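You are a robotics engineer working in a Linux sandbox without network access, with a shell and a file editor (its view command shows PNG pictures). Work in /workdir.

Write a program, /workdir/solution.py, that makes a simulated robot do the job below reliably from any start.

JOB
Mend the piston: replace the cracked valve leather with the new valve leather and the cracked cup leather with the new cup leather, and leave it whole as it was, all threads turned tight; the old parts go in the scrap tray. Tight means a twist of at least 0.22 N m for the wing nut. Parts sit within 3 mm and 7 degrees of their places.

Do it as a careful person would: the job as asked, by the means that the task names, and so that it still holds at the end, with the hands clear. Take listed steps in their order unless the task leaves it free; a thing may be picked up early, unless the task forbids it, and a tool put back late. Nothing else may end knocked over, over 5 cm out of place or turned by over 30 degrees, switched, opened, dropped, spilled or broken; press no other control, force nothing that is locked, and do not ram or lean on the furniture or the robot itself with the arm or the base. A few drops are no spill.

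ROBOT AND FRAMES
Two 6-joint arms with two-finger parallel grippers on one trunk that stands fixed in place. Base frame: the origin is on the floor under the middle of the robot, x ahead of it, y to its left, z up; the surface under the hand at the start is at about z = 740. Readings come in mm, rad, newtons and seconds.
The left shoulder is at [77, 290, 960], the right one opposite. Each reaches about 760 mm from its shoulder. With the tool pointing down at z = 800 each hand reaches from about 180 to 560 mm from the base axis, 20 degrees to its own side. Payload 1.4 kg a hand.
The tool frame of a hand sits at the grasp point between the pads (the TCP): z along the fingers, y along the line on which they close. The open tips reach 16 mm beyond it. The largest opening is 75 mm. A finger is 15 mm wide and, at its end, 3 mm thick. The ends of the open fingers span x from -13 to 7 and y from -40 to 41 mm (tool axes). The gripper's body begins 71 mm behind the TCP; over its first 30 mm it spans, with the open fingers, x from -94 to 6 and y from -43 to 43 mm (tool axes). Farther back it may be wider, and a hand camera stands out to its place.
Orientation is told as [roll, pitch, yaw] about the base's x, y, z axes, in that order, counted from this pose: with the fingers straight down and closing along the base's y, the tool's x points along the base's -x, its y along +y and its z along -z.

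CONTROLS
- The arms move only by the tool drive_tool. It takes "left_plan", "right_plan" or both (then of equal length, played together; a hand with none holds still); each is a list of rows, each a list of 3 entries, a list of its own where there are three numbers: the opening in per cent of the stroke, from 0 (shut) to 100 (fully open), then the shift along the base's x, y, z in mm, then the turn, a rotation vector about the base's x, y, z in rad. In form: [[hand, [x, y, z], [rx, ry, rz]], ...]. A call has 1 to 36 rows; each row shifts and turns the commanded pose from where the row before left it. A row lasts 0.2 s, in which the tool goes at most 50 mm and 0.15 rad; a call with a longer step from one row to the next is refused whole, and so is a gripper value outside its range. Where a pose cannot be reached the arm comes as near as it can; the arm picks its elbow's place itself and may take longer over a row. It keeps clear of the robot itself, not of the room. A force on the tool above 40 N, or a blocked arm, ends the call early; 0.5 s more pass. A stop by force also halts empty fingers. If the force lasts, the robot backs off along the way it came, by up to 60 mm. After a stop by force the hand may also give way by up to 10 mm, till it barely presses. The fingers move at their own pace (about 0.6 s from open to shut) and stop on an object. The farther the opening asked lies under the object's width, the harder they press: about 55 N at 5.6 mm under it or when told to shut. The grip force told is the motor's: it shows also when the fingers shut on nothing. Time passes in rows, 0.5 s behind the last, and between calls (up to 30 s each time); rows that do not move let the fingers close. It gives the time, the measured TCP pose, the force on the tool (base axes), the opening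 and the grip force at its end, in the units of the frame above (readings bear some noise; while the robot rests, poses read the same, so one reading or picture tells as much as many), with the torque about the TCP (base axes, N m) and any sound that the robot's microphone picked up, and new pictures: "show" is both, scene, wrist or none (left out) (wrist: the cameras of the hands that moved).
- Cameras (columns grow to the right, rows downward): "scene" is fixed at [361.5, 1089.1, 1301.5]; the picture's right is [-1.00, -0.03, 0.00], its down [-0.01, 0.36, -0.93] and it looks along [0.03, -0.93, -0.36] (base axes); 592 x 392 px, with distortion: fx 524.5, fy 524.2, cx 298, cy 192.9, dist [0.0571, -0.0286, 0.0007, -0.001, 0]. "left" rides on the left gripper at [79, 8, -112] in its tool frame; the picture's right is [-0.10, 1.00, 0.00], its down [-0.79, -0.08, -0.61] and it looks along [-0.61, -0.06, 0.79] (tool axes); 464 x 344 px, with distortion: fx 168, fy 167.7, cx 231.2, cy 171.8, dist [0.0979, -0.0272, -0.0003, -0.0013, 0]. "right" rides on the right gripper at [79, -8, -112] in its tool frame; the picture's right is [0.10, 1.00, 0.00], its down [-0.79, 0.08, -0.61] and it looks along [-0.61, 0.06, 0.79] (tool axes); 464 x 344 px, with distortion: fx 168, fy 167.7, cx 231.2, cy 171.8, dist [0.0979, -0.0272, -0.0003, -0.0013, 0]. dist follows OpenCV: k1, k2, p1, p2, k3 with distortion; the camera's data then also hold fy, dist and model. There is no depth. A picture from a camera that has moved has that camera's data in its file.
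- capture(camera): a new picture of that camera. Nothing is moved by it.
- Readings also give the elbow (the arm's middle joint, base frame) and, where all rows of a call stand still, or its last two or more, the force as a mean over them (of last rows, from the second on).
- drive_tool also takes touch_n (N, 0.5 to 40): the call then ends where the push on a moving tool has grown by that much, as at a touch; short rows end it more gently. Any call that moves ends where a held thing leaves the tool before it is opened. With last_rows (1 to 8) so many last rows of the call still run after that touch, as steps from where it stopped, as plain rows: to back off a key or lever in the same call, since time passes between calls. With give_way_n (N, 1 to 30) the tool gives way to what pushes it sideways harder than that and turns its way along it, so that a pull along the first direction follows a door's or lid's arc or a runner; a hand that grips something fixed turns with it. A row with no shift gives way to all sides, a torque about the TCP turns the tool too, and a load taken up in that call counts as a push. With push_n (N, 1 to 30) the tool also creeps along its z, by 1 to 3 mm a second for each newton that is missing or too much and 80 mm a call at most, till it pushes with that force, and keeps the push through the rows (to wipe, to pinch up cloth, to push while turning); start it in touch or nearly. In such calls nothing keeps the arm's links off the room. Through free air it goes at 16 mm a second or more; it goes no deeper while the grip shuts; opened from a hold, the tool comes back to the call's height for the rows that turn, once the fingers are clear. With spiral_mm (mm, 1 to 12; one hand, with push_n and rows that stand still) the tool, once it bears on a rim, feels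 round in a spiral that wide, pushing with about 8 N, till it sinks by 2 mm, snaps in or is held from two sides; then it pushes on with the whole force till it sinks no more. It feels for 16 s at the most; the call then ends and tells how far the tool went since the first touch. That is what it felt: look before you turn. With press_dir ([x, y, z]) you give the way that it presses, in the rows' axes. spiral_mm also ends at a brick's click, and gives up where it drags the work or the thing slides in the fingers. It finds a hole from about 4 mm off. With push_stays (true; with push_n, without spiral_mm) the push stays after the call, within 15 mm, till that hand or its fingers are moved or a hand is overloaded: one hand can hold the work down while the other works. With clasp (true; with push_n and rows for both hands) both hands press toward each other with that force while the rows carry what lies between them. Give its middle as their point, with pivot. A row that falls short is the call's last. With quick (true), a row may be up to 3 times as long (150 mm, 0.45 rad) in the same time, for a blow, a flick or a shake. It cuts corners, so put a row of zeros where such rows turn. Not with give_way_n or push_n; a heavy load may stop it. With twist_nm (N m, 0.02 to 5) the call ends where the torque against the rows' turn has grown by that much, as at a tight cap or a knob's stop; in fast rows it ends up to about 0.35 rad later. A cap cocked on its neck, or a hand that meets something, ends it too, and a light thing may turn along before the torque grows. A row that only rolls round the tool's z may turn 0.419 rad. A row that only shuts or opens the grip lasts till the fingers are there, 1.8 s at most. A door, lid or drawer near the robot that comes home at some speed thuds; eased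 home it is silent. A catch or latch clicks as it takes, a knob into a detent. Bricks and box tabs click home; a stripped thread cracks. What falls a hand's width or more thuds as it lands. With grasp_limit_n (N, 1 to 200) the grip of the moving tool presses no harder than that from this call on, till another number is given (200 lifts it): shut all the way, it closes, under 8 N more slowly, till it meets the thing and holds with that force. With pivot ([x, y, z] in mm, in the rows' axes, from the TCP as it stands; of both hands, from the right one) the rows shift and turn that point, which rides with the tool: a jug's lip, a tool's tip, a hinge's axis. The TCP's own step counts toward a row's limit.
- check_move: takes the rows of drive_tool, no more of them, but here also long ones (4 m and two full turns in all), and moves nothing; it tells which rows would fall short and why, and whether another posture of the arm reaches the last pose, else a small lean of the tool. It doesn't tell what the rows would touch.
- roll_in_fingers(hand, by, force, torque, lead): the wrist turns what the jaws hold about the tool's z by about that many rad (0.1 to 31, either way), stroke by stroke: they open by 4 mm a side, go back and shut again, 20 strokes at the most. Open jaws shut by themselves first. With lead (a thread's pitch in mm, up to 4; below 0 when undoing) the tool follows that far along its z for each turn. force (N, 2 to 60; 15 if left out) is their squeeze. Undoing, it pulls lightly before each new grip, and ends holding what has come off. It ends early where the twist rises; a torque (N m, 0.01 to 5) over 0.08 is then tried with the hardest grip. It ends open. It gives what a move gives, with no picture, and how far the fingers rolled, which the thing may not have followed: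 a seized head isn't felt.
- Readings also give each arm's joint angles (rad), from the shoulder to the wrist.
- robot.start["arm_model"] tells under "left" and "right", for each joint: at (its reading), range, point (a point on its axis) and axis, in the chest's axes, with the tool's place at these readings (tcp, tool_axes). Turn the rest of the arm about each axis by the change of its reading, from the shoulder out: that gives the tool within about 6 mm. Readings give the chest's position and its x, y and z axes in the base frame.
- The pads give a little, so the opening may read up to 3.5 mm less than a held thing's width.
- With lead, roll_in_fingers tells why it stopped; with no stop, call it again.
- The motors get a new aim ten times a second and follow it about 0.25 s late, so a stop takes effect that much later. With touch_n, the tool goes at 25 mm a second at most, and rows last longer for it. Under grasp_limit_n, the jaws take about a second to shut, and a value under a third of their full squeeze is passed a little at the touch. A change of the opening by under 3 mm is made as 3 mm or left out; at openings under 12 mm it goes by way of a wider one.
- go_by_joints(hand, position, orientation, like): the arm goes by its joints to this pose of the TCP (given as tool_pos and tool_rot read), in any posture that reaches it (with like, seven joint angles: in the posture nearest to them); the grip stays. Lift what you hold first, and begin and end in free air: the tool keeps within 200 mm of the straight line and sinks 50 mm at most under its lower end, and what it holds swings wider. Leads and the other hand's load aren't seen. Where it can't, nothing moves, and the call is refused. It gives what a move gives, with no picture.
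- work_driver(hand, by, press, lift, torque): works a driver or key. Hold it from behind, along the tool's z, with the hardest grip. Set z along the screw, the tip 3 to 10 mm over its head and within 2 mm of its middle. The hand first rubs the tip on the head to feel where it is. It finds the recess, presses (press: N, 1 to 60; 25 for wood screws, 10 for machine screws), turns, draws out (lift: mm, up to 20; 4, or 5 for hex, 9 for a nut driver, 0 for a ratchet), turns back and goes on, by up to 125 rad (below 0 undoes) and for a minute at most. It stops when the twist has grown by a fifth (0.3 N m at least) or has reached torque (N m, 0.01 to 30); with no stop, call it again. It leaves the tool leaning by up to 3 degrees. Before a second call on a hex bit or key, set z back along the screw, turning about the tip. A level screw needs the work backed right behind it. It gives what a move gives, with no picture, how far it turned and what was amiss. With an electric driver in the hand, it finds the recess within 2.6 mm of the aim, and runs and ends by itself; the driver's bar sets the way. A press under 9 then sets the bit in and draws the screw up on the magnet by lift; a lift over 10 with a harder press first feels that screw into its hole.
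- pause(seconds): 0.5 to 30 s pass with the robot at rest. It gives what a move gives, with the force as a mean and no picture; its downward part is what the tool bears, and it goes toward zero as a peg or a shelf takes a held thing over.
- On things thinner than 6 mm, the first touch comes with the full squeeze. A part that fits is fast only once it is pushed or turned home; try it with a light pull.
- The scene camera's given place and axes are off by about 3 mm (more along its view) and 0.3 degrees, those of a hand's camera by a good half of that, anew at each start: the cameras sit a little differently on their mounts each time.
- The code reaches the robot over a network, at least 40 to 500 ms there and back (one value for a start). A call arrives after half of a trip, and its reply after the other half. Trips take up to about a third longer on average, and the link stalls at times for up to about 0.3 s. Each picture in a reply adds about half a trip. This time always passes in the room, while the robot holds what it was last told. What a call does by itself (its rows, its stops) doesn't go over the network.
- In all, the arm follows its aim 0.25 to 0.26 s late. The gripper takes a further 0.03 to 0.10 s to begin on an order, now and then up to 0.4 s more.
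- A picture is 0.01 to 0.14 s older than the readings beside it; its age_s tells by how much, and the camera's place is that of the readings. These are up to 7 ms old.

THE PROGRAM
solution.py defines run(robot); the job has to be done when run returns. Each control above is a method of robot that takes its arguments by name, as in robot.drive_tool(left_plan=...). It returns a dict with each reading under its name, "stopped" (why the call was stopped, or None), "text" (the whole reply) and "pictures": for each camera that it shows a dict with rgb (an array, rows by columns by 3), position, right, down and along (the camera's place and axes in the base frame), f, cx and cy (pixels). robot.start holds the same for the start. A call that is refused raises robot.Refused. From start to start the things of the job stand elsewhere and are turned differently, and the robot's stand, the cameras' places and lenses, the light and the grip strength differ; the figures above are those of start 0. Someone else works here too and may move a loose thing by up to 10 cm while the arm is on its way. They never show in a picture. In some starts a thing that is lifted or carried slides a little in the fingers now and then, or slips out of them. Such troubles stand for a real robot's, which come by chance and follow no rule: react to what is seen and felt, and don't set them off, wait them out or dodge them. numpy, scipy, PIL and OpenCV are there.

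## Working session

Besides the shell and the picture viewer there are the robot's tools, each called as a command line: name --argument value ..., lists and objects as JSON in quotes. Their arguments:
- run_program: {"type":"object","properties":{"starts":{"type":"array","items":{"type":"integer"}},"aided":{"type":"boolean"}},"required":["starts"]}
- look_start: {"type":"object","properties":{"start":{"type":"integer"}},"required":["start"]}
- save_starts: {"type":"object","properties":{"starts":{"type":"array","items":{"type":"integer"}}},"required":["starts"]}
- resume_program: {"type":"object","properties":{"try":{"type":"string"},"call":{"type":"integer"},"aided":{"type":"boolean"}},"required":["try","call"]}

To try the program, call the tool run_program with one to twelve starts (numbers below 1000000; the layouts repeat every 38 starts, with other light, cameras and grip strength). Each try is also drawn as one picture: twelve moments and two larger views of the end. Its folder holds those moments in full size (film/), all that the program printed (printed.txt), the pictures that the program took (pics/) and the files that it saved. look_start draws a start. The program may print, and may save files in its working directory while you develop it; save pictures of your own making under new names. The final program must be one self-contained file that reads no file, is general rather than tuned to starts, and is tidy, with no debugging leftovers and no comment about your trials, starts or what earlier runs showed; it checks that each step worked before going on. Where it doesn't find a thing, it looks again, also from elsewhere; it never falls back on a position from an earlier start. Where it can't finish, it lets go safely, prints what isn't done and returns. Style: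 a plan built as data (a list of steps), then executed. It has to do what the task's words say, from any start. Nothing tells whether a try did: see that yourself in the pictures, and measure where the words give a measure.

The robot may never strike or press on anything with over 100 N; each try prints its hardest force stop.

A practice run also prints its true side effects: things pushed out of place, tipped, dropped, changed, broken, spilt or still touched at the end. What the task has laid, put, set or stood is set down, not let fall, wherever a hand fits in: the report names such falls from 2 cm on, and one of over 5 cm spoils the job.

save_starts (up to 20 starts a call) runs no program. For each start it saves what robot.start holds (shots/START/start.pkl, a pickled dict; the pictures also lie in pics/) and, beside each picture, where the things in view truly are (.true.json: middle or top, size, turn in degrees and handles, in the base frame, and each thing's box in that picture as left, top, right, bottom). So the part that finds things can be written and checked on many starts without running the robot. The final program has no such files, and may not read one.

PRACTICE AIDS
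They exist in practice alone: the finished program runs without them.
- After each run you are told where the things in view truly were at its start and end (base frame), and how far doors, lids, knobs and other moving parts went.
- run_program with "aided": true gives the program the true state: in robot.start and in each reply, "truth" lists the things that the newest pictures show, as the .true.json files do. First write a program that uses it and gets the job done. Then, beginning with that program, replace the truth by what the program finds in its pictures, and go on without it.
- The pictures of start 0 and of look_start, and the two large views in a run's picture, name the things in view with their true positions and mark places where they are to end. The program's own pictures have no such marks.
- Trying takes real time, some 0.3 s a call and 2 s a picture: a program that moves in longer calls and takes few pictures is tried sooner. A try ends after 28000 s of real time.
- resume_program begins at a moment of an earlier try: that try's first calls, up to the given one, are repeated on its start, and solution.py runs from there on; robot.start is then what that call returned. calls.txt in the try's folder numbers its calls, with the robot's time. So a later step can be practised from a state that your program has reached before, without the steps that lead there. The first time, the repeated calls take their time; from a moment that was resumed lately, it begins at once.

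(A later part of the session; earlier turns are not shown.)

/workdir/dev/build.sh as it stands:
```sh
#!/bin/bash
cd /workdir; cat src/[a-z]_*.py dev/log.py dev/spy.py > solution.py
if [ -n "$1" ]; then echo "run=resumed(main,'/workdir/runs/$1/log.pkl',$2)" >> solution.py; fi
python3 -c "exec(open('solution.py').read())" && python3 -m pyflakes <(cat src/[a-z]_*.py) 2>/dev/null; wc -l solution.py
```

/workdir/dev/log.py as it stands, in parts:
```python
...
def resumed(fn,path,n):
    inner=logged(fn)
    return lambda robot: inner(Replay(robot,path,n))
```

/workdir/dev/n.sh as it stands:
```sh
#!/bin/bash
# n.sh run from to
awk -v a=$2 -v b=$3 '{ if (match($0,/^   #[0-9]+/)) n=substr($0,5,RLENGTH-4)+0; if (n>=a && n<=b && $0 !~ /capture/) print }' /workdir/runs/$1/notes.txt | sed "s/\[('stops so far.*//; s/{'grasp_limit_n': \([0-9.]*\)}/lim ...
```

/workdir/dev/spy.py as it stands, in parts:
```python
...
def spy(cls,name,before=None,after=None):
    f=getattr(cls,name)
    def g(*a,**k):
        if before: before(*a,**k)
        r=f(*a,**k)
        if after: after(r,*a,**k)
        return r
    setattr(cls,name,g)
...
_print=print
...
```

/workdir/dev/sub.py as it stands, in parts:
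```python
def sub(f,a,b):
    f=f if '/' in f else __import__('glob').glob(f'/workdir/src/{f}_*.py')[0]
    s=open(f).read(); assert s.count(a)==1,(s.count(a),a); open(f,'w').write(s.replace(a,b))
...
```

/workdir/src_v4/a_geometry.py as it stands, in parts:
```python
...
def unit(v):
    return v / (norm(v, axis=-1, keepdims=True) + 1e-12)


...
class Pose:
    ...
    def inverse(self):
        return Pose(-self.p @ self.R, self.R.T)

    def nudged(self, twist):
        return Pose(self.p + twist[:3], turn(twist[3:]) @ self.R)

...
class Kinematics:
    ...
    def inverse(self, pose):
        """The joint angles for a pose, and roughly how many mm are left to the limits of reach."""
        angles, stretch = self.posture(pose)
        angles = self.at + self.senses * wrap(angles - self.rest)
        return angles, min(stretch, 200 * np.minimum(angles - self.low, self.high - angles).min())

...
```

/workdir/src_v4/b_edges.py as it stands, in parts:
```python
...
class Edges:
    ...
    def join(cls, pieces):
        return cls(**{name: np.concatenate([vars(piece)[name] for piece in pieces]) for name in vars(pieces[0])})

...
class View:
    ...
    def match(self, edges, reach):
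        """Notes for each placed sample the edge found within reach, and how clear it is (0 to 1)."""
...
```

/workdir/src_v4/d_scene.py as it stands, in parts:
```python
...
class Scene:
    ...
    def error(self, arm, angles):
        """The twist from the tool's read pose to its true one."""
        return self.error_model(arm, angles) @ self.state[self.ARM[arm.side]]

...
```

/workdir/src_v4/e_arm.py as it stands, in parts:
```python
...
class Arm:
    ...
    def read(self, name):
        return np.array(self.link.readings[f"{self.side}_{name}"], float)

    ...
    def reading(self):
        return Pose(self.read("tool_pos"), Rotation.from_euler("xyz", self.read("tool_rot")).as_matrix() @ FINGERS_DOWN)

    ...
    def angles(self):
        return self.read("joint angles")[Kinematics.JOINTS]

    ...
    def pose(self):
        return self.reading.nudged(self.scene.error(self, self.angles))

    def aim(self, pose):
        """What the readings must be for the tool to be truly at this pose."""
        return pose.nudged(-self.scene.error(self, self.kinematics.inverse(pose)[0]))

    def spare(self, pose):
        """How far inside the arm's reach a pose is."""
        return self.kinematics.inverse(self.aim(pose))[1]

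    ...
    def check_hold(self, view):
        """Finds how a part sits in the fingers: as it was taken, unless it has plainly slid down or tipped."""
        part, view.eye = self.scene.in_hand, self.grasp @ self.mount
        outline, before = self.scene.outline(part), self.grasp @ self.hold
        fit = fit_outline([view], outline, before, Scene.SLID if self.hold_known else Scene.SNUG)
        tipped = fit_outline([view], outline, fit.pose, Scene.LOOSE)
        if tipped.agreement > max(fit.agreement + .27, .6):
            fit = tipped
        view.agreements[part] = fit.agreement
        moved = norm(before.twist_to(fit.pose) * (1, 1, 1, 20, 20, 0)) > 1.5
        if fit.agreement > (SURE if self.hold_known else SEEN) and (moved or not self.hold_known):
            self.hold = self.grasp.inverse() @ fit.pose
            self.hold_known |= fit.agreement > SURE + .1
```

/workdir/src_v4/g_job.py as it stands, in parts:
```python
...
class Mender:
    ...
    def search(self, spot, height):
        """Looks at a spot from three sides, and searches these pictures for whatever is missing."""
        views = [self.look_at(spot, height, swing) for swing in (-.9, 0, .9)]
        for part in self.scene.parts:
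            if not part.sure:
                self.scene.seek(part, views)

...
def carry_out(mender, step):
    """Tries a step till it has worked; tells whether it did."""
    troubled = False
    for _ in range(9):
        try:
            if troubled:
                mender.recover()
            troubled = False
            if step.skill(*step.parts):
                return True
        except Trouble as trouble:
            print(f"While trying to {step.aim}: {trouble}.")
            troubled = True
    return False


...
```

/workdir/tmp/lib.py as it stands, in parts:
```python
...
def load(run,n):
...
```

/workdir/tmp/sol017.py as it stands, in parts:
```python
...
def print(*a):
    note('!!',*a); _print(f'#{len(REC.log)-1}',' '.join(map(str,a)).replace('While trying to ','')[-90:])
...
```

```bash
cd /workdir; W=190 dev/n.sh 031_start72 20 60
```

```text
   #20 t57.0 l 9r g75 d[ 1.3 -0.7 -0.9] rz0.89  -> [401.2, 143.9, 907.6] F [2.1, -0.6, 2.0] Tz 0.02 w 75.0 0.1  
  G21 l st 0.92 bd 0.72
  seek ncup sure False 0.85 ev 122 [(0.88, 73), (0.86, 74), (0.82, 75)] (-0,2,-0)T0/0
  seek nval sure False 0.91 ev 81 [(0.91, 52), (0.93, 34), (0.88, 47)] (2,2,-0)T0/0
   #22 t64.9 l 19r g75 d[110.1  25.1 -60.4] rz-1.65  -> [508.9, 170.5, 847.3] F [5.9, -1.9, 0.6] Tz 0.04 w 75.0 0.1  
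  G23 l st 0.94 bd 0.78
   #24 t68.0 l 9r g75 d[ 2.  -0.4  1.4] rz0.89  -> [513.6, 168.8, 851.7] F [2.8, -1.6, -0.3] Tz 0.03 w 75.0 0.1  
  G25 l st 0.95 tr 0.83 bd 0.85
   #26 t71.2 l 9r g75 d[ 2.9  1.  -1.1] rz0.90  -> [515.6, 169.7, 847.9] F [7.8, -3.3, 0.3] Tz 0.03 w 75.0 0.0  
  G27 l bd 0.78
  seek ncup sure True 0.75 ev 55 [(0.74, 71), (0.76, 53)] (0,1,-0)T0/0
  seek nval sure True 0.92 ev 94 [(0.94, 51), (0.93, 52), (0.9, 49)] (1,2,0)T0/0
STEP take off the wing nut t 71.2 # 27
   #28 t80.9 l 25r g75 d[-225.   246.4  110.2] rz-0.23  -> [292.3, 416.4, 959.1] F [0.7, 0.5, 1.4] Tz 0.02 w 75.0 0.1  
   #29 t86.7 r 25r g62 d[188.8 361.9 -98.1] rz0.80  -> [488.5, -55.0, 862.9] F [0.3, 0.2, 0.8] Tz -0.03 w 61.9 0.0  
  L30 r st 0.90 tr 0.87 bd 0.69
  nut on rod 0.62 level 56.0 seen 56.4 yaw 91 ([485.0, -70.0, 808.0], -90.0, 0, [796.0, 820.0])
   #31 t88.9 r 3r g62 d[-7.7 -2.6  1.3] rz-0.01  -> [479.1, -60.6, 855.2] F [1.8, -0.7, 0.2] Tz 0.01 w 61.9 0.0  
   #32 t89.9 r 1r g62 d[0. 0. 0.] rz0.00 lim200 -> [479.1, -60.6, 855.2] F [0.5, 0.9, -0.4] Tz 0.01 w 61.9 0.0  
   #33 t92.0 r 6r g62 d[  6.5  -4.5 -32.1] rz1.19 {'quick': True} -> [486.9, -60.2, 829.6] F [-7.0, -4.1, 0.0] Tz -0.02 w 61.9 0.1  
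  L34 r st 0.78 bd 0.58
  nut on rod 0.43 level 56.0 seen 57.5 yaw 96 ([485.0, -70.0, 808.0], -90.0, 0, [796.0, 820.0])
   #35 t96.2 r 14r g62 d[-2.6 -0.2 -3. ] rz0.08  -> [483.9, -64.0, 822.9] F [0.6, -0.4, 0.2] Tz -0.02 w 61.9 0.0  
   #36 t97.9 r 1r g0 d[0. 0. 0.] rz0.00 lim200.0 -> [482.4, -65.5, 823.1] F [0.4, 0.2, 0.7] Tz -0.05 w 39.0 50.9  
!! While trying to take off the wing nut: the fingers did not close on the wing nut.
 LETGO lag 0.0 None
   #37 t99.2 r 1r g51 d[0. 0. 0.] rz0.00 lim200 -> [483.5, -64.6, 823.1] F [-0.2, 0.0, -0.5] Tz 0.01 w 50.9 0.1  
   #38 t102.8 r 14r g51 d[-1.1 -1.5 32.5] rz-0.00  -> [483.8, -66.0, 856.6] F [2.5, 1.4, 0.3] Tz -0.08 w 50.9 0.1  
   #39 t104.0 r 1r g75 d[0. 0. 0.] rz0.00 lim200 -> [483.1, -65.0, 856.6] F [0.8, -0.1, 0.0] Tz -0.01 w 74.9 0.1  
   #40 t108.6 r 13r g62 d[-0.6  8.5  1.8] rz-1.27  -> [483.4, -57.3, 858.8] F [5.2, 2.8, -0.2] Tz 0.02 w 61.9 0.1  
  L41 r st 0.91 tr 0.84 bd 0.78
  nut on rod 0.60 level 56.0 seen 56.8 yaw 95 ([485.0, -70.0, 808.0], -87.0, 0, [796.0, 820.0])
   #42 t110.8 r 3r g62 d[-2.  -0.7  3.7] rz-0.00  -> [482.3, -59.8, 859.2] F [1.4, 2.3, -0.5] Tz -0.05 w 61.9 0.0  
   #43 t111.8 r 1r g62 d[0. 0. 0.] rz0.00 lim200 -> [481.8, -58.9, 858.9] F [2.1, 1.3, -0.6] Tz -0.03 w 61.9 0.1  
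   #44 t113.8 r 6r g62 d[  4.3  -6.  -32.5] rz1.25 {'quick': True} -> [484.9, -61.9, 831.6] F [-5.1, -1.7, -0.4] Tz -0.08 w 61.9 0.0  
  L45 r st 0.81 bd 0.67
  nut on rod 0.52 level 56.0 seen 56.9 yaw 92 ([485.0, -70.0, 808.0], -87.0, 0, [796.0, 820.0])
   #46 t117.9 r 14r g62 d[-1.4 -0.9 -3.8] rz-0.05  -> [483.3, -63.8, 827.0] F [-0.1, -0.2, -1.0] Tz 0.02 w 61.9 0.0  
   #47 t121.5 r 14r g62 d[ 0.4 -0.2 -0.9] rz-0.00  -> [483.5, -64.5, 824.5] F [0.4, 0.2, -0.5] Tz 0.05 w 61.9 0.0  
   #48 t123.2 r 1r g0 d[0. 0. 0.] rz0.00 lim200.0 -> [481.1, -64.4, 826.8] F [-1.8, -1.7, 1.2] Tz 0.04 w 16.3 50.6  
 CLASP 16.3 50.6 dz 0.4 ([485.0, -70.0, 808.0], -87.0, 0, [796.0, 820.0])
   #49 t124.5 r 2r g0 d[ 2.  -1.  -0.4] rz0.36 {'quick': True} -> [484.6, -64.0, 825.3] F [-7.3, -3.7, -0.2] Tz -0.1 w 16.3 51.0  
   #50 t126.1 r 1r g62 d[0. 0. 0.] rz0.00 lim200 -> [484.0, -65.4, 823.4] F [-0.5, -0.6, 0.6] Tz 0.0 w 61.8 0.1  
   #51 t129.1 r 11r g62 d[ 4.1 12.5 -0.1] rz-3.13 {'quick': True} -> [490.2, -53.9, 826.9] F [-5.3, -4.4, -0.4] Tz 0.07 w 61.8 0.1  
  L52 r st 0.89 tr 0.86 bd 0.46
  nut on rod 0.65 level 56.1 seen 57.2 yaw 112 ([485.0, -70.0, 808.0], -67.0, 0, [796.0, 820.0])
   #53 t133.2 r 14r g62 d[-1.9  0.5 -0.2] rz-0.01  -> [487.5, -54.0, 821.9] F [-4.1, -2.5, -1.3] Tz 0.01 w 61.8 0.1  
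   #54 t136.9 r 14r g62 d[0.4 1.5 2. ] rz0.00  -> [490.0, -51.1, 826.9] F [1.0, 0.1, 0.2] Tz -0.01 w 61.8 0.0  
   #55 t140.5 r 14r g62 d[-1.  -0.7 -1.4] rz0.00  -> [487.7, -52.4, 823.3] F [-0.6, 0.7, 0.3] Tz 0.0 w 61.8 0.2  
   #56 t141.9 r 1r g0 d[0. 0. 0.] rz0.00 lim200.0 -> [487.2, -52.7, 825.1] F [1.4, 0.6, 1.0] Tz 0.01 w 16.3 50.9  
 CLASP 16.3 50.9 dz -1.1 ([485.0, -70.0, 808.0], -67.0, 0, [796.0, 820.0])
   #57 t144.9 r 11r g0 d[ -1.9 -11.7   2.1] rz3.14 {'quick': True} -> [485.8, -64.9, 825.8] F [-7.3, -2.5, -1.8] Tz -0.06 w 16.3 51.4  
   #58 t146.3 r 1r g62 d[0. 0. 0.] rz0.00 lim200 -> [486.7, -62.0, 826.5] F [-2.2, -0.7, -0.6] Tz -0.02 w 61.9 0.1  
   #59 t149.4 r 11r g62 d[ 3.1 11.5 -0.8] rz-3.13 {'quick': True} -> [490.4, -51.9, 828.0] F [-4.6, -4.6, 0.2] Tz 0.05 w 61.9 0.1  
  L60 r st 0.90 tr 0.94 bd 0.72
  nut on rod 0.68 level 56.8 seen 58.1 yaw 112 ([485.0, -70.0, 809.0], 113.0, 0, [797.0, 821.0])
```

```bash
cd /workdir; grep -E 'CLASP|!!' runs/031_start72/notes.txt | cut -c1-110; W=190 dev/n.sh 031_start71 288 302
```

```text
!! While trying to take off the wing nut: the fingers did not close on the wing nut.
 CLASP 16.3 50.6 dz 0.4 ([485.0, -70.0, 808.0], -87.0, 0, [796.0, 820.0])
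 CLASP 16.3 50.9 dz -1.1 ([485.0, -70.0, 808.0], -67.0, 0, [796.0, 820.0])
 CLASP 16.3 50.6 dz -1.1 ([485.0, -70.0, 809.0], 113.0, 0, [797.0, 821.0])
 CLASP 16.3 51.5 dz -2.3 ([485.0, -70.0, 810.0], -67.0, 0, [798.0, 822.0])
 CLASP 16.3 51.1 dz -2.0 ([485.0, -70.0, 810.0], 113.0, 0, [798.0, 822.0])
 CLASP 16.3 50.8 dz -2.3 ([485.0, -70.0, 811.0], -67.0, 0, [799.0, 823.0])
!! While trying to take off the wing nut: the fingers did not close on the wing nut.
!! While trying to take off the wing nut: the fingers did not close on the wing nut.
!! While trying to take off the wing nut: the fingers did not close on the wing nut.
 CLASP 16.3 51.1 dz -2.3 ([485.0, -70.0, 812.0], 113.0, 0, [800.0, 824.0])
 CLASP 16.3 51.1 dz -1.0 ([485.0, -70.0, 813.0], -67.0, 0, [800.0, 825.0])
 CLASP 16.3 51.6 dz -0.7 ([485.0, -70.0, 813.0], 113.0, 0, [801.0, 825.0])
!! While trying to take off the wing nut: the fingers did not close on the wing nut.
!! While trying to take off the wing nut: the fingers did not close on the wing nut.
 CLASP 16.3 51.3 dz -2.1 ([485.0, -70.0, 814.0], -67.0, 0, [802.0, 826.0])
 CLASP 16.3 50.9 dz -1.3 ([485.0, -70.0, 815.0], 113.0, 0, [803.0, 827.0])
 CLASP 16.3 51.0 dz -1.6 ([485.0, -70.0, 816.0], -67.0, 0, [803.0, 828.0])
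 CLASP 16.3 50.9 dz -2.7 ([485.0, -70.0, 816.0], 113.0, 0, [804.0, 828.0])
 CLASP 55.9 10.6 dz -0.6 ([485.0, -71.0, 789.0], -91.0, 0, [781.0, 796.0])
 CLASP 48.1 40.0 dz -1.1 ([485.0, -70.0, 783.0], -90.0, 0, [774.0, 793.0])
 CLASP 46.9 23.0 dz -0.5 ([486.0, -71.0, 772.0], -90.0, 0, [770.0, 775.0])
 CLASP 46.0 22.0 dz 1.3 ([513.0, 171.0, 772.0], -101.0, 0, [770.0, 775.0])
 CLASP 47.7 41.6 dz -0.1 ([343.0, 21.0, 749.0], -47.0, 0, [740.0, 758.0])
 CLASP 53.4 9.0 dz 0.4 ([394.0, 68.0, 747.0], 159.0, 0, [740.0, 755.0])
 CLASP 16.3 50.6 dz -0.9 ([384.0, -36.0, 752.0], -140.0, 0, [740.0, 764.0])
 CLASP 16.3 50.6 dz -1.9 ([485.0, -70.0, 817.0], -155.0, 0, [805.0, 829.0])
 CLASP 16.3 50.7 dz -1.2 ([485.0, -70.0, 817.0], 114.0, 0, [805.0, 829.0])
 CLASP 16.3 51.1 dz 0.6 ([485.0, -70.0, 816.0], -66.0, 0, [804.0, 828.0])
 CLASP 16.3 50.6 dz -1.3 ([485.0, -70.0, 815.0], 114.0, 0, [803.0, 827.0])
 CLASP 16.3 51.1 dz -0.4 ([485.0, -70.0, 814.0], -66.0, 0, [802.0, 826.0])
 CLASP 16.3 50.7 dz -1.5 ([485.0, -70.0, 814.0], 114.0, 0, [802.0, 826.0])
 CLASP 16.3 50.9 dz -2.1 ([485.0, -70.0, 813.0], -66.0, 0, [801.0, 825.0])
 CLASP 16.3 51.4 dz -2.0 ([485.0, -70.0, 812.0], 113.0, 0, [800.0, 824.0])
 CLASP 16.3 51.0 dz -0.9 ([485.0, -70.0, 811.0], -67.0, 0, [799.0, 823.0])
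 CLASP 16.3 51.0 dz -1.0 ([485.0, -70.0, 811.0], 114.0, 0, [799.0, 823.0])
 CLASP 16.3 50.9 dz -0.7 ([485.0, -70.0, 810.0], -66.0, 0, [798.0, 822.0])
 CLASP 16.3 51.1 dz -0.2 ([485.0, -70.0, 809.0], 114.0, 0, [797.0, 821.0])
 CLASP 16.3 50.8 dz -1.7 ([485.0, -70.0, 808.0], -64.0, 0, [796.0, 820.0])
!! The piston is mended.
   #288 t680.1 r 1r g62 d[0. 0. 0.] rz0.00 lim200 -> [438.9, -34.4, 823.6] F [-0.3, -0.4, -0.2] Tz 0.01 w 61.8 0.1  
   #289 t682.9 r 11r g62 d[-2.8 -4.3  3. ] rz3.13 {'quick': True} -> [436.8, -36.9, 828.6] F [2.3, 2.0, -0.4] Tz -0.04 w 61.8 0.0  
  L290 r st 0.88 bd 0.72
  nut on rod 0.73 level 64.0 seen 64.3 yaw -54 ([435.0, -20.0, 816.0], 125.0, 0, [804.0, 828.0])
   #291 t686.7 r 14r g62 d[ 0.7 -0.8  0.8] rz0.01  -> [438.3, -39.0, 829.4] F [2.1, 1.2, 0.7] Tz -0.05 w 61.8 0.1  
   #292 t690.1 r 14r g62 d[-0.8 -0.1 -2.1] rz-0.00  -> [437.0, -39.0, 825.8] F [-1.5, -0.7, 0.6] Tz -0.02 w 61.8 0.0  
   #293 t691.4 r 1r g0 d[0. 0. 0.] rz0.00 lim200.0 -> [437.1, -39.2, 825.6] F [1.5, 1.4, 1.6] Tz -0.01 w 16.2 60.1  
 CLASP 16.2 60.1 dz -3.5 ([435.0, -20.0, 816.0], 125.0, 0, [804.0, 828.0])
   #294 t697.1 r 25r g0 d[ 2.3  5.3 -3.8] rz-3.14 {'twist_nm': 0.3} -> [439.0, -32.8, 824.4] F [5.9, 3.9, 1.6] Tz 0.02 w 16.2 59.9  
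   #295 t698.3 r 1r g62 d[0. 0. 0.] rz0.00 lim200 -> [437.3, -34.0, 823.1] F [-2.1, -2.0, -0.3] Tz 0.01 w 61.8 0.0  
   #296 t701.3 r 11r g62 d[-2.8 -4.7  2.7] rz3.13 {'quick': True} -> [435.7, -37.1, 825.5] F [-6.2, -4.3, 0.0] Tz -0.05 w 61.8 0.1  
  L297 r st 0.88 bd 0.68
  nut on rod 0.68 level 63.2 seen 63.3 yaw -55 ([435.0, -20.0, 816.0], -55.0, 0, [804.0, 828.0])
   #298 t705.0 r 14r g62 d[-1.  -0.3  0. ] rz0.00  -> [436.3, -38.4, 824.1] F [0.4, 0.9, 1.1] Tz 0.03 w 61.8 0.1  
   #299 t706.6 r 1r g0 d[0. 0. 0.] rz0.00 lim200.0 -> [436.2, -38.4, 822.9] F [1.8, 1.7, -0.5] Tz -0.02 w 38.7 60.2  
!! While trying to turn the wing nut tight: the fingers did not close on the wing nut.
 LETGO lag -1.8 None
   #300 t707.6 r 1r g51 d[0. 0. 0.] rz0.00 lim200 -> [435.9, -38.5, 822.4] F [1.6, 0.9, -0.7] Tz 0.01 w 50.7 0.0  
   #301 t711.1 r 14r g51 d[ 0.6 -0.1 31. ] rz0.00  -> [436.4, -38.7, 852.7] F [0.7, 0.5, 0.3] Tz -0.01 w 50.7 0.1  
   #302 t712.1 r 1r g75 d[0. 0. 0.] rz0.00 lim200 -> [436.0, -39.3, 853.3] F [-2.0, -0.1, 0.0] Tz 0.02 w 74.7 0.1  
```

```bash
cd /workdir; cat > tmp/r1.py <<'E'
import sys,glob
exec(''.join(open(f).read() for f in sorted(glob.glob('/workdir/src_v4/[a-z]_*.py'))+['/workdir/dev/log.py','/workdir/dev/spy.py']))
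def show(a,p,g,q):
    if p.name!='wing nut': return
    ik=a.kinematics.inverse(q)[0]
    _print(len(REC.log),'aim-read',(a.aim(q).p-a.reading.p).round(1),'want-pose',(q.p-a.pose.p).round(1),'dq',(ik-a.angles).round(2),'elb',a.angles[2].round(2),'roll',q.R[2,1].round(3),a.pose.R[2,1].round(3),'spare',round(a.spare(q)))
    global A; A=a
spy(Arm,'clasp',before=show)
try: resumed(main,f'/workdir/runs/{sys.argv[1]}/log.pkl',int(sys.argv[2]))(None)
except SystemExit: pass
np.set_printoptions(precision=3)
_print(A.scene.state[A.scene.ARM[A.side]])
E
cd tmp; (python3 r1.py 031_start71 300 | tail -22) & python3 r1.py 031_start72 160 > o72.txt; wait; cat o72.txt
```

```text
36 aim-read [ 0.6 -0.1  0.1] want-pose [ 0.5 -0.   2. ] dq [ 0.   -0.03  0.04 -0.11 -0.   -0.06] elb 1.22 roll 0.0 0.005 spare 60
44 aim-read [ 0.9 -0.8  0.4] want-pose [ 0.6 -0.5  1.8] dq [ 0.02 -0.01 -0.01 -0.06  0.03 -0.04] elb 1.08 roll 0.0 -0.004 spare 46
50 aim-read [0.  0.7 0.1] want-pose [-0.3  1.1  1.6] dq [ 0.02 -0.01  0.   -0.08  0.03 -0.04] elb 1.05 roll 0.0 -0.002 spare 42
56 aim-read [-0.6  1.5 -0.3] want-pose [-1.   2.   1.3] dq [ 0.03 -0.01  0.01 -0.08  0.03 -0.03] elb 1.05 roll 0.0 -0.001 spare 42
62 aim-read [-0.9  1.4  0. ] want-pose [-1.3  1.8  1.6] dq [ 0.03 -0.02  0.02 -0.09  0.03 -0.03] elb 1.03 roll 0.0 -0.002 spare 41
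68 aim-read [-0.5  0.3  0.8] want-pose [-0.9  0.7  2.4] dq [ 0.02 -0.02  0.02 -0.09  0.03 -0.04] elb 1.03 roll 0.0 -0.003 spare 40
74 aim-read [-0.8  0.6 -0.1] want-pose [-1.2  1.   1.5] dq [ 0.03 -0.02  0.02 -0.09  0.03 -0.03] elb 1.03 roll 0.0 -0.0 spare 40
81 aim-read [-0.7  0.5 -0.1] want-pose [-1.1  1.   1.5] dq [ 0.03 -0.02  0.03 -0.1   0.03 -0.04] elb 1.03 roll 0.0 -0.003 spare 40
87 aim-read [-1.1  0.8 -0.5] want-pose [-1.5  1.3  1.1] dq [ 0.03 -0.02  0.03 -0.09  0.04 -0.03] elb 1.02 roll 0.0 0.001 spare 39
93 aim-read [-0.3  0.7 -1.3] want-pose [-0.7  1.1  0.3] dq [ 0.02 -0.02  0.02 -0.09  0.03 -0.04] elb 1.03 roll 0.0 0.003 spare 39
99 aim-read [-0.8  0.2 -1.3] want-pose [-1.1  0.7  0.3] dq [ 0.03 -0.02  0.04 -0.1   0.04 -0.04] elb 1.0 roll 0.0 0.001 spare 38
105 aim-read [ 0.   0.7 -0.7] want-pose [-0.4  1.2  1. ] dq [ 0.03 -0.02  0.03 -0.1   0.04 -0.03] elb 1.01 roll 0.0 -0.003 spare 38
113 aim-read [-0.6  0.3 -0.3] want-pose [-0.9  0.8  1.4] dq [ 0.02 -0.03  0.03 -0.1   0.03 -0.04] elb 1.0 roll 0.0 -0.001 spare 38
258 aim-read [ 0.7 -0.7 -0.6] want-pose [ 0.  -0.8  1.6] dq [ 0.01 -0.02  0.01 -0.09  0.02 -0.05] elb 2.05 roll -0.001 0.002 spare 198
286 aim-read [-0.8 -0.9 -1. ] want-pose [-1.2 -0.4  1.5] dq [ 0.01 -0.01  0.   -0.08  0.01 -0.06] elb 1.18 roll 0.0 -0.002 spare 57
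293 aim-read [ 0.1 -0.2  0.7] want-pose [-0.3  0.4  3.3] dq [ 0.01 -0.   -0.02 -0.07  0.01 -0.05] elb 1.03 roll 0.0 0.0 spare 40
299 aim-read [-0.7 -0.5  1. ] want-pose [-1.1  0.1  3.6] dq [ 0.01 -0.   -0.02 -0.07  0.02 -0.06] elb 1.04 roll 0.0 -0.0 spare 41
#299 turn the wing nut tight: the fingers did not close on the wing nut.
[ 0.011  0.001 -0.009 -0.083  0.022 -0.004 -0.003 -0.011 -0.048  0.265 -2.43  -2.521 -1.506  0.722 -0.215  0.778  0.237 -0.027  0.    -0.002 -0.   ]
36 aim-read [1.2 0.8 1.9] want-pose [0.8 1.1 2.8] dq [-0.02  0.04 -0.07  0.12  0.01 -0.06] elb 1.34 roll 0.0 -0.004 spare 74
#36 take off the wing nut: the fingers did not close on the wing nut.
48 aim-read [0.4 0.3 0.7] want-pose [-0.2  0.7  1.9] dq [-0.02  0.04 -0.08  0.13  0.   -0.07] elb 1.39 roll 0.0 -0.004 spare 81
56 aim-read [ 0.4 -0.   0.8] want-pose [-0.2  0.2  3. ] dq [-0.02  0.02 -0.03  0.09  0.   -0.07] elb 1.07 roll 0.0 0.004 spare 43
63 aim-read [ 0.9 -1.2 -1. ] want-pose [ 0.1 -1.   1.3] dq [-0.02  0.02 -0.03  0.09  0.01 -0.07] elb 1.07 roll 0.0 0.001 spare 44
69 aim-read [-0.4 -0.9 -0.5] want-pose [-1.2 -0.7  1.9] dq [-0.02  0.02 -0.03  0.09  0.01 -0.06] elb 1.07 roll 0.0 0.003 spare 45
75 aim-read [-0.5 -1.6 -0.6] want-pose [-1.3 -1.3  1.8] dq [-0.02  0.02 -0.03  0.1   0.01 -0.07] elb 1.07 roll 0.0 0.009 spare 44
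81 aim-read [-0.5  0.1 -0.9] want-pose [-1.3  0.3  1.4] dq [-0.02  0.03 -0.04  0.1   0.01 -0.07] elb 1.08 roll 0.0 0.009 spare 44
87 aim-read [0.3 0.2 1.2] want-pose [-0.5  0.4  3.4] dq [-0.02  0.02 -0.04  0.1   0.   -0.06] elb 1.08 roll 0.0 0.0 spare 44
#87 take off the wing nut: the fingers did not close on the wing nut.
98 aim-read [ 0.2 -0.1  0.9] want-pose [-0.6  0.2  3.2] dq [-0.02  0.03 -0.05  0.1   0.01 -0.07] elb 1.09 roll 0.0 0.004 spare 45
#98 take off the wing nut: the fingers did not close on the wing nut.
111 aim-read [-0.5 -0.3  1.7] want-pose [-1.3 -0.   4. ] dq [-0.02  0.02 -0.03  0.1   0.   -0.07] elb 1.07 roll 0.0 0.003 spare 44
#111 take off the wing nut: the fingers did not close on the wing nut.
125 aim-read [-0.8  0.9  0.6] want-pose [-1.6  1.1  2.9] dq [-0.02  0.02 -0.04  0.1   0.   -0.07] elb 1.08 roll 0.0 0.004 spare 45
132 aim-read [0.6 0.2 1.6] want-pose [-0.2  0.4  3.8] dq [-0.02  0.02 -0.04  0.1   0.01 -0.07] elb 1.08 roll 0.0 -0.0 spare 45
138 aim-read [-0.4  0.6 -1.2] want-pose [-1.2  0.8  1. ] dq [-0.02  0.02 -0.03  0.09  0.01 -0.07] elb 1.07 roll 0.0 0.003 spare 44
144 aim-read [0.8 0.4 1.8] want-pose [0.2 0.6 4. ] dq [-0.02  0.02 -0.05  0.1   0.01 -0.07] elb 1.09 roll 0.0 -0.003 spare 45
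#144 take off the wing nut: the fingers did not close on the wing nut.
156 aim-read [ 0.4 -0.4  1.6] want-pose [-0.3 -0.3  3.9] dq [-0.02  0.03 -0.04  0.11  0.01 -0.06] elb 1.08 roll 0.0 0.004 spare 44
#156 take off the wing nut: the fingers did not close on the wing nut.
[-0.017  0.028  0.007  0.056  0.01  -0.004 -0.006  0.002 -0.058  1.04  -2.311  2.144  2.912  0.403 13.462 -0.012  0.011 -0.002 -0.     0.     0.   ]
```

```bash
cd /workdir; cat > tmp/s1.py <<'E'
import re,glob,sys,numpy as np
for pat in sys.argv[1:]:
  for d in sorted(glob.glob(f'runs/{pat}_start*')):
    L=open(d+'/notes.txt').read().split('\n'); nut=[];oth=[];fail=[]
    for i,l in enumerate(L):
        m=re.match(r' CLASP ([\d.]+) ([\d.]+) dz (-?[\d.]+)',l)
        if m: (nut if float(m[1])<20 else oth).append(float(m[3]))
        if 'did not close' in l:
            j=i-1
            fail.append(l.split('on the')[-1].strip()+re.search(r' w ([\d.]+)',L[j])[1])
    print(d[5:],f'nut {np.mean(nut):.1f} [{min(nut)},{max(nut)}] other {np.mean(oth):.1f} [{min(oth)},{max(oth)}]',fail)
E
python3 tmp/s1.py 022 023 029
```

```text
022_start10 nut -0.6 [-2.7,2.0] other -0.2 [-1.1,1.9] []
022_start12 nut -0.2 [-1.1,1.1] other 0.2 [-0.4,0.5] []
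022_start19 nut -0.1 [-1.2,1.5] other -0.2 [-1.7,1.4] []
022_start20 nut -0.3 [-1.8,1.7] other -0.4 [-1.2,0.4] []
022_start24 nut 0.0 [-2.4,2.3] other 0.3 [-1.2,1.3] []
022_start28 nut 0.1 [-1.3,1.4] other 0.2 [-0.4,0.7] []
022_start32 nut 0.3 [-2.1,3.1] other -0.5 [-1.3,0.9] []
022_start35 nut 0.8 [-1.3,2.7] other 0.7 [-0.5,1.6] []
022_start37 nut 0.1 [-2.5,2.4] other -0.7 [-1.8,0.4] []
022_start4 nut -0.4 [-2.1,2.6] other -0.5 [-3.0,2.8] ['wing nut.38.8']
022_start6 nut -1.3 [-2.6,0.4] other -1.0 [-2.6,0.2] []
022_start9 nut -0.8 [-2.7,0.8] other -1.1 [-1.9,-0.4] []
023_start11 nut 0.2 [-2.0,1.9] other 0.5 [-0.7,1.4] []
023_start13 nut -0.3 [-2.6,1.6] other -0.4 [-2.0,1.3] []
023_start16 nut 0.0 [-1.5,1.3] other 0.3 [-0.6,1.4] []
023_start17 nut 0.1 [-1.4,1.6] other 0.6 [-1.0,1.6] []
023_start18 nut -0.2 [-2.3,2.2] other -0.2 [-0.8,1.2] []
023_start21 nut -0.3 [-1.5,1.1] other -0.4 [-0.9,0.6] []
023_start23 nut -0.8 [-1.8,0.7] other -0.2 [-1.5,1.5] []
023_start26 nut 0.1 [-1.7,1.5] other 0.3 [-0.9,1.8] []
023_start29 nut 0.2 [-1.3,2.0] other -0.5 [-2.1,0.8] []
023_start3 nut 0.3 [-1.2,1.6] other 0.3 [-2.1,2.6] []
023_start33 nut -1.7 [-3.7,1.5] other -1.3 [-3.1,-0.4] []
023_start34 nut -1.5 [-2.7,-0.0] other -0.4 [-4.5,2.5] ['wing nut.38.6', 'wing nut.38.9']
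029_start101 nut 0.0 [-1.0,1.4] other 0.3 [-0.8,1.8] []
029_start103 nut 0.6 [-1.3,2.0] other -0.1 [-1.2,1.8] ['wing nut.38.8']
029_start106 nut -0.3 [-1.6,1.1] other -0.3 [-2.1,0.5] []
029_start107 nut -0.2 [-2.2,2.2] other 0.5 [-0.4,1.5] []
029_start112 nut -0.6 [-2.4,0.8] other -0.5 [-1.1,0.3] []
029_start116 nut 0.2 [-1.2,2.2] other -0.0 [-0.5,0.8] []
029_start76 nut -0.2 [-1.9,2.1] other -0.2 [-1.4,1.5] []
029_start81 nut -0.0 [-2.0,1.9] other 0.3 [-1.1,1.2] []
029_start83 nut -0.1 [-1.5,1.2] other 0.0 [-0.7,0.8] []
029_start84 nut 0.1 [-2.1,4.1] other -0.1 [-2.9,2.9] []
029_start90 nut 0.1 [-2.1,1.4] other 0.5 [-0.9,1.9] []
029_start98 nut -0.0 [-2.7,1.0] other 0.9 [-0.4,2.1] []
```

```bash
cd /workdir; cat dev/sub.py; cat > tmp/p1.py <<'E'
exec(open('/workdir/dev/sub.py').read())
sub('e','''    def aim(self, pose):
        """What the readings must be for the tool to be truly at this pose."""
        return pose.nudged(-self.scene.error(self, self.kinematics.inverse(pose)[0]))
''','''    def aim(self, pose, rounds=3):
        """What the readings must be for the tool to be truly at this pose."""
        aim = pose
        for _ in range(rounds):
            aim = pose.nudged(-self.scene.error(self, self.kinematics.inverse(aim)[0]))
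        return aim
''')
sub('e','self.kinematics.inverse(self.aim(pose))[1]','self.kinematics.inverse(self.aim(pose, 1))[1]')
E
python3 tmp/p1.py; for r in 024 025 026 027 028; do for d in runs/${r}_*; do echo == $d; grep -E '!!|TAKE|LETGO|verify' $d/notes.txt | cut -c1-170 | head -8; done; done; W=200 dev/n.sh 029_start101 300 322
```

```text
def sub(f,a,b):
    f=f if '/' in f else __import__('glob').glob(f'/workdir/src/{f}_*.py')[0]
    s=open(f).read(); assert s.count(a)==1,(s.count(a),a); open(f,'w').write(s.replace(a,b))
def cut(f,a,b,new):
    import glob; f=glob.glob(f'/workdir/src/{f}_*.py')[0]; s=open(f).read(); i=s.index(a); j=s.index(b,i) if b else len(s); open(f,'w').write(s[:i]+new+s[j:])
== runs/024_start23
 TAKE new cup leather left yaw 4.19 pitch -0.60 slack 18 cost 25.8 [371.82  57.61 758.73] ([378.0, 66.0, 747.0], -49.0, 180, [740.0, 754.0])
 LETGO lag 8.5 ([352.0, 59.0, 768.0], 60.0, 89, [733.0, 804.0])
  verify ncup sure False (-36,14,21)T91/180
 TAKE new cup leather left yaw 5.76 pitch 0.80 slack 18 cost 24.7 [372.15  54.21 757.69] ([379.0, 51.0, 747.0], 57.0, 180, [740.0, 754.0])
 LETGO lag 6.3 ([343.0, 49.0, 769.0], -30.0, 93, [738.0, 799.0])
  verify ncup sure False (-26,-30,19)T93/180
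 TAKE new cup leather right yaw 0.52 pitch 0.80 slack 18 cost 26.2 [361.82  73.24 757.92] ([369.0, 80.0, 747.0], -46.0, 180, [740.0, 755.0])
 LETGO lag 5.1 ([341.0, 72.0, 768.0], 61.0, 92, [734.0, 802.0])
== runs/025_start23
 TAKE new cup leather left yaw 4.19 pitch -0.60 slack 18 cost 25.1 [372.73  56.91 758.63] ([378.0, 66.0, 747.0], -49.0, 180, [740.0, 754.0])
 LETGO lag 1.2 ([357.0, 58.0, 768.0], 60.0, 90, [734.0, 802.0])
  verify ncup sure False (-7,3,-1)T90/90
 TAKE new cup leather right yaw -0.55 pitch -0.40 slack 18 cost 7.6 [363.56  55.37 779.02] ([358.0, 60.0, 769.0], 60.0, 90, [736.0, 801.0])
 LETGO lag 4.1 ([355.0, 71.0, 754.0], 161.0, 14, [739.0, 769.0])
  verify ncup sure True (1,2,0)T0/0
 TAKE new cup leather right yaw 0.79 pitch 0.30 slack 18 cost 1.7 [353.42  67.43 760.28] ([357.0, 74.0, 747.0], 162.0, 0, [740.0, 754.0])
 LETGO lag 2.5 ([435.0, -20.0, 789.0], -175.0, 1, [781.0, 797.0])
== runs/026_start23
 TAKE valve seat left yaw -0.65 pitch -0.00 slack 18 cost 2.3 [331.16 -22.66 757.5 ] ([369.0, 44.0, 749.0], -69.0, 0, [740.0, 758.0])
!! While trying to test: the valve seat is no longer where it was.
!! While trying to test: the valve seat is nowhere to be seen.
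!! While trying to test: the valve seat is nowhere to be seen.
 TAKE valve seat left yaw -0.71 pitch -0.00 slack 18 cost 2.4 [330.64 -23.64 757.5 ] ([369.0, 44.0, 749.0], -69.0, 0, [740.0, 758.0])
!! While trying to test: the left hand does not go down to its place.
 TAKE valve seat left yaw -0.84 pitch 0.10 slack 10 cost 2.8 [332.37 -22.21 758.11] ([369.0, 44.0, 749.0], -69.0, 0, [740.0, 758.0])
!! While trying to test: the valve seat is no longer where it was.
== runs/027_start23
 TAKE valve seat right yaw 0.52 pitch 0.80 slack 18 cost 23.9 [363.54  38.88 759.79] ([369.0, 44.0, 749.0], -69.0, 0, [740.0, 758.0])
 LETGO lag 7.7 ([355.0, -93.0, 773.0], 30.0, 90, [745.0, 800.0])
  verify seat sure True (-3,1,-1)T90/90
 TAKE valve seat right yaw -1.17 pitch -0.50 slack 18 cost 7.1 [ 348.   -107.48  774.96] ([350.0, -96.0, 765.0], 24.0, 90, [733.0, 796.0])
 LETGO lag 0.7 ([347.0, 70.0, 753.0], 169.0, 170, [739.0, 768.0])
  verify seat sure True (2,3,-0)T0/180WRONG
!! INVERTED ([346.0, 69.0, 749.0], 172.0, 180, [740.0, 758.0])
 TAKE valve seat left yaw 5.50 pitch 0.80 slack 18 cost 23.8 [338.13  69.34 759.73] ([346.0, 69.0, 749.0], 172.0, 180, [740.0, 758.0])
== runs/028_start23
!! While trying to put the valve seat back: the valve seat is nowhere to be seen.
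 TAKE valve seat right yaw 0.52 pitch 0.30 slack 18 cost 0.2 [ 322.12 -146.92  761.36] ([331.0, -140.0, 749.0], 34.0, 0, [740.0, 758.0])
 LETGO lag 2.2 ([434.0, -20.0, 784.0], 18.0, 0, [774.0, 793.0])
  verify seat sure True (1,0,-1)T0/0
   #300 t691.7 r 7r g75 d[-0.7 -0.7 -1. ] rz-0.00  -> [339.2, -96.3, 759.9] F [-0.7, -0.9, 1.0] Tz -0.03 w 75.0 0.2  
   #301 t694.2 r 1r g0 d[0. 0. 0.] rz0.00 lim14.0 -> [340.1, -96.2, 760.8] F [0.5, -0.2, 0.2] Tz -0.01 w 52.4 9.3  
 CLASP 52.4 9.3 dz 0.6 ([348.0, -99.0, 747.0], 153.0, 180, [740.0, 755.0])
   #302 t696.6 r 9r g0 d[ 1.   0.7 16.6] rz-0.00  -> [339.5, -97.0, 775.1] F [0.1, 0.9, -1.0] Tz -0.02 w 52.4 9.2  
  L303 r ncup* 0.68(7,4,0)T180/179z28.3 tr 0.82 bd 0.97
 PUT table_spots [-7.88  0.45 13.59] [ 0.72 -0.    0.7 ]
   #304 t702.0 r 23r g0 d[-14.6  31.4  16.7] rz1.12  -> [325.8, -67.4, 793.7] F [-0.7, -0.3, 0.5] Tz 0.0 w 52.4 8.5  
  G305 r ncup* 0.69(-0,-1,-6)T90/90z40.7 st 0.96 tr 0.76 bd 0.88
   #306 t705.5 r 14r g0 d[-0.7  0.   2.6] rz0.01  -> [324.2, -66.6, 793.8] F [-0.4, -0.7, -0.5] Tz 0.01 w 52.4 9.2  
   #307 t708.3 r 11r g0 d[  0.8   1.7 -14.4] rz0.00  -> [325.4, -63.2, 780.5] F [-0.2, 0.0, -0.3] Tz -0.03 w 52.4 8.9  
 LETGO lag 0.9 ([337.0, -77.0, 774.0], -150.0, 89, [734.0, 813.0])
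   #308 t709.2 r 1r g68 d[0. 0. 0.] rz0.00 lim200 -> [325.4, -63.2, 780.5] F [-0.8, 0.7, 0.7] Tz -0.01 w 68.4 0.1  
   #309 t713.4 r 18r g68 d[ 0.1  1.  42.8] rz0.00  -> [325.3, -63.6, 820.0] F [0.1, 3.0, -0.7] Tz 0.0 w 68.4 0.0  
   #310 t714.2 r 1r g75 d[0. 0. 0.] rz0.00 lim200 -> [325.2, -63.5, 819.9] F [0.2, 0.7, -0.8] Tz -0.02 w 75.0 0.1  
  G311 r st 0.96 tr 0.72 bd 0.91
  verify ncup sure False (-18,34,21)T90/180
   #312 t720.7 r 29r g75 d[ 7.2 -3.1 29.6] rz-2.06  -> [333.8, -66.3, 850.1] F [1.6, 1.9, 0.5] Tz 0.04 w 75.0 0.0  
  G313 r st 0.90 tr 0.75 bd 0.65
   #314 t723.2 r 9r g75 d[ 0.7  0.5 -2.4] rz0.89  -> [333.3, -66.1, 851.2] F [-0.8, -0.9, -0.3] Tz 0.01 w 75.0 0.0  
  G315 r st 0.88 tr 0.82 bd 0.80
   #316 t725.8 r 9r g75 d[-2.   2.5 -0.7] rz0.90  -> [331.8, -64.6, 847.1] F [1.8, 1.3, 0.1] Tz 0.0 w 75.0 0.0  
  G317 r st 0.92 tr 0.95 bd 0.75
  ncup on rod 0.39 level 41.5 seen 36.8 yaw 4 ([355.0, -113.0, 747.0], -120.0, 180, [740.0, 754.0])
  seek ncup sure True 0.82 ev 154 [(0.82, 97), (0.86, 98), (0.79, 99)] (-1,-0,-0)T180/180
 TAKE new cup leather right yaw 0.52 pitch 0.80 slack 18 cost 24.2 [ 338.68 -118.08  757.7 ] ([355.0, -113.0, 747.0], -120.0, 180, [740.0, 754.0])
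   #318 t743.8 r 17r g75 d[ 14.6 -46.4 -60.9] rz-1.00  -> [346.6, -106.8, 790.2] F [-0.1, 0.2, 1.5] Tz 0.05 w 75.0 0.0  
  G319 r st 0.65 tr 0.84 bd 0.86 nut 0.63(-0,2,0) ncup 0.62(2,1,-0)T180/180
   #320 t747.3 r 14r g75 d[2.7 0.5 0.2] rz-0.01  -> [348.9, -108.6, 787.8] F [0.1, 1.0, 2.1] Tz -0.07 w 75.0 0.0  
   #321 t751.1 r 16r g75 d[ -0.3  -0.9 -27.5] rz0.01  -> [347.9, -109.7, 760.7] F [-0.5, 0.1, -0.5] Tz -0.02 w 75.0 0.0  
  G322 r st 0.25 tr 0.85 bd 0.96
```

```bash
cd /workdir; cat dev/cold.py; sed -n '290,297p' runs/029_start101/calls.txt; W=150 dev/n.sh 029_start101 288 296; cat > tmp/p2.py <<'E'
exec(open('/workdir/dev/sub.py').read())
sub('e','''        """Finds how a part sits in the fingers: as it was taken, unless it has plainly slid down or tipped."""
        part, view.eye = self.scene.in_hand, self.grasp @ self.mount
        outline, before = self.scene.outline(part), self.grasp @ self.hold
''','''        """Finds how a part sits in the fingers: as it was taken, unless it has plainly slid down or tipped.

        A picture that shows it edge-on tells too little.
        """
        part, view.eye = self.scene.in_hand, self.grasp @ self.mount
        outline, before = self.scene.outline(part), self.grasp @ self.hold
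        if abs(unit(before.inverse()(view.eye.p))[2]) < .25:
            return
''')
sub('g','''    for _ in range(9):
        try:''','''    for _ in range(14):
        try:''')
E
python3 tmp/p2.py
```

```text
def cold(name,on_rod,steps,prelude=None):
    def fn(robot):
        global M
        live=robot.start; robot.start=pickle.load(open(f'/workdir/runs/{name}/log.pkl','rb'))[0][2]
        ORIGIN.append(np.array(next(t for t in robot.start['truth'] if t['name']=='wing nut')['centre'][:2]))
        M=m=Mender(robot); m.arms[0].link.readings=live
        for a in m.arms: a.command=a.reading; a.gain=3.; a.grip(75)
        m.scene.on_rod={}
        for p in m.scene.parts: p.pose=None; p.sure=False
        for k in on_rod: p=getattr(m,k); m.scene.mount(p,p.level)
        plan=make_plan(m)
        if prelude: prelude(m)
        for s in steps:
            s=plan[s] if isinstance(s,int) else Step('test',s,(m,))
            if not carry_out(m,s): print('failed',s.aim); break
    return logged(fn)
def invert(key):
    def step(m):
        p=getattr(m,key)
        if not hasattr(p,'mirrored'):
            p.mirrored=True; F=Pose(p.height*UP,UPSIDE_DOWN); own=p.outline
            def outline(eye):
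                e=own(F(eye)); e.point=F(e.point); e.tangent=e.tangent@F.R; e.outward=e.outward@F.R; return e
            p.outline=outline; p.sure=False
        ok=m.lay_aside(p)
        if ok: del p.outline; p.sure=False; note('!! INVERTED',tr(p.name))
        return ok
    return step
290 650.0 s capture
291 656.5 s drive_tool
292 656.6 s capture
293 659.1 s drive_tool
294 659.1 s capture
295 661.5 s drive_tool
296 661.6 s capture
297 682.3 s drive_tool
  G288 r st 0.97 tr 0.65 bd 0.90
  verify ncup sure False (-10,20,22)T105/180
   #289 t656.5 r 29r g75 d[ 6.6 -3.1 26.6] rz-2.10  -> [328.8, -66.8, 848.8] F [-2.9, -2.2, -0.2] Tz 0.04 w 75.0 0.1  
  G290 r st 0.90 tr 0.74 bd 0.70
   #291 t659.1 r 9r g75 d[-0.2  1.2 -1.9] rz0.90  -> [330.1, -67.3, 849.8] F [-1.4, -1.4, 0.1] Tz -0.07 w 75.0 0.0  
  G292 r st 0.87 tr 0.82 bd 0.84
   #293 t661.5 r 9r g75 d[-1.5  1.8 -0.9] rz0.90  -> [330.9, -64.8, 847.9] F [-1.2, -1.4, -0.7] Tz 0.01 w 75.0 0.1  
  G294 r st 0.91 tr 0.94 bd 0.76
  ncup on rod 0.39 level 41.5 seen 36.8 yaw 4 ([347.0, -99.0, 747.0], 153.0, 180, [740.0, 755.0])
  seek ncup sure True 0.85 ev 161 [(0.85, 98), (0.86, 98), (0.83, 99)] (-1,-1,-0)T180/180
 TAKE new cup leather right yaw 0.52 pitch 0.80 slack 18 cost 24.2 [ 330.94 -104.5   757.72] ([347.0, -99.0, 747.0], 153.0, 180, [740.0, 755.0])
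   #295 t682.3 r 17r g75 d[  7.3 -31.9 -60.9] rz-0.99  -> [339.5, -94.7, 788.8] F [0.6, 1.2, 3.2] Tz 0.01 w 75.0 0.2  
  G296 r st 0.68 tr 0.74 bd 0.85 nut 0.59(-1,1,0) ncup 0.64(1,-0,-0)T180/180
```

```bash
cd /workdir; dev/build.sh; cat dev/cold.py >> solution.py; echo "run=cold('029_start101',['new_valve','seat'],[0,7])" >> solution.py
```

```text
1777 solution.py
```

resume_program --try "029_start101" --call 294 --aided true

```text
start 101: the program ran to its end; ended at 1060 s after 151 calls; force stops 0; side effects: none; picture: runs/032_start101/film.png
truly, at the start (base frame, mm): new valve leather middle [405.0, 203.0, 772.0], turned -115.0 degrees; valve seat middle [435.0, -20.0, 783.0], turned -90.0 degrees; new cup leather middle [517.0, -39.0, 747.0], turned 163.0 degrees; wing nut middle [435.0, -20.0, 808.0], turned -90.0 degrees; cracked valve leather middle [435.0, -20.0, 772.0], turned -90.0 degrees; cracked cup leather middle [435.0, -20.0, 789.0], turned -90.0 degrees; scrap tray top [455.0, -205.0, 744.0], turned -90.0 degrees; peg board middle [444.0, 185.0, 759.0], turned -115.0 degrees; scrap tray middle [455.0, -205.0, 754.0], turned -90.0 degrees
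truly, at the end (base frame, mm): new valve leather middle [436.0, -20.0, 772.0], turned -48.0 degrees; valve seat middle [435.0, -20.0, 783.0], turned -78.0 degrees; new cup leather middle [435.0, -20.0, 789.0], turned -165.0 degrees; wing nut middle [335.0, 0.0, 752.0], turned -135.0 degrees; cracked valve leather middle [463.0, -176.0, 746.0], turned -81.0 degrees; cracked cup leather middle [439.0, -237.0, 751.0], turned -117.0 degrees; scrap tray top [450.0, -206.0, 744.0], turned -89.0 degrees; scrap tray middle [450.0, -206.0, 754.0], turned -89.0 degrees; peg board middle [444.0, 185.0, 759.0], turned -115.0 degrees; pump piston leaflet middle [770.0, -94.0, 873.0], turned -99.0 degrees
```

```bash
cd /workdir; grep -E '!!|TAKE|LETGO|verify|seek ncup sure True' runs/032_start101/notes.txt | cut -c1-150; python3 - <<'E'
import pickle
for r in ('029_start101','032_start101'):
    L=pickle.load(open(f'/workdir/runs/{r}/log.pkl','rb')); last=None
    for i,(n,k,o) in enumerate(L):
        for t in o.get('truth') or []:
            if t['name']=='scrap tray' and 'centre' in t and t['centre']!=last: last=t['centre']; print(r,i,last)
E
```

```text
  seek ncup sure True 0.73 ev 127 [(0.71, 98), (0.75, 98), (0.74, 98)] [342.9  -98.97 754.08] T180
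 TAKE new cup leather right yaw 0.52 pitch 0.80 slack 18 cost 24.2 [ 334.54 -103.81  757.77] None
 LETGO lag 0.9 ([335.0, -77.0, 772.0], -150.0, 90, [732.0, 811.0])
  verify ncup sure False (-24,28,21)T90/180
  seek ncup sure True 0.82 ev 153 [(0.83, 97), (0.85, 98), (0.78, 99)] (-1,-1,-0)T180/180
 TAKE new cup leather right yaw 0.52 pitch 0.80 slack 18 cost 24.2 [ 345.48 -112.67  757.7 ] ([361.0, -107.0, 747.0], -102.0, 180, [740.0, 754.0])
 LETGO lag 1.7 ([336.0, -77.0, 769.0], 30.0, 90, [728.0, 809.0])
  verify ncup sure False (-0,-3,-0)T90/90
  seek ncup sure True 0.69 ev 84 [(0.69, 88), (0.54, 61), (0.85, 65)] (-1,-0,-0)T90/90
 TAKE new cup leather right yaw -1.05 pitch -0.70 slack 18 cost 6.9 [333.76 -83.74 777.2 ] ([337.0, -76.0, 769.0], 30.0, 90, [728.0, 809.0])
 LETGO lag 0.6 ([338.0, -80.0, 752.0], 169.0, 1, [744.0, 760.0])
  verify ncup sure True (1,0,1)T0/0
 TAKE new cup leather left yaw 5.24 pitch 0.45 slack 18 cost 1.7 [328.73 -76.23 760.32] ([337.0, -80.0, 747.0], 169.0, 0, [740.0, 754.0])
 LETGO lag 2.4 ([435.0, -20.0, 790.0], -165.0, 0, [783.0, 798.0])
  verify ncup sure True (0,0,-0)T0/0
029_start101 0 [455.0, -205.0, 754.0]
032_start101 43 [455.0, -205.0, 754.0]
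032_start101 90 [451.0, -206.0, 754.0]
032_start101 91 [450.0, -206.0, 754.0]
```

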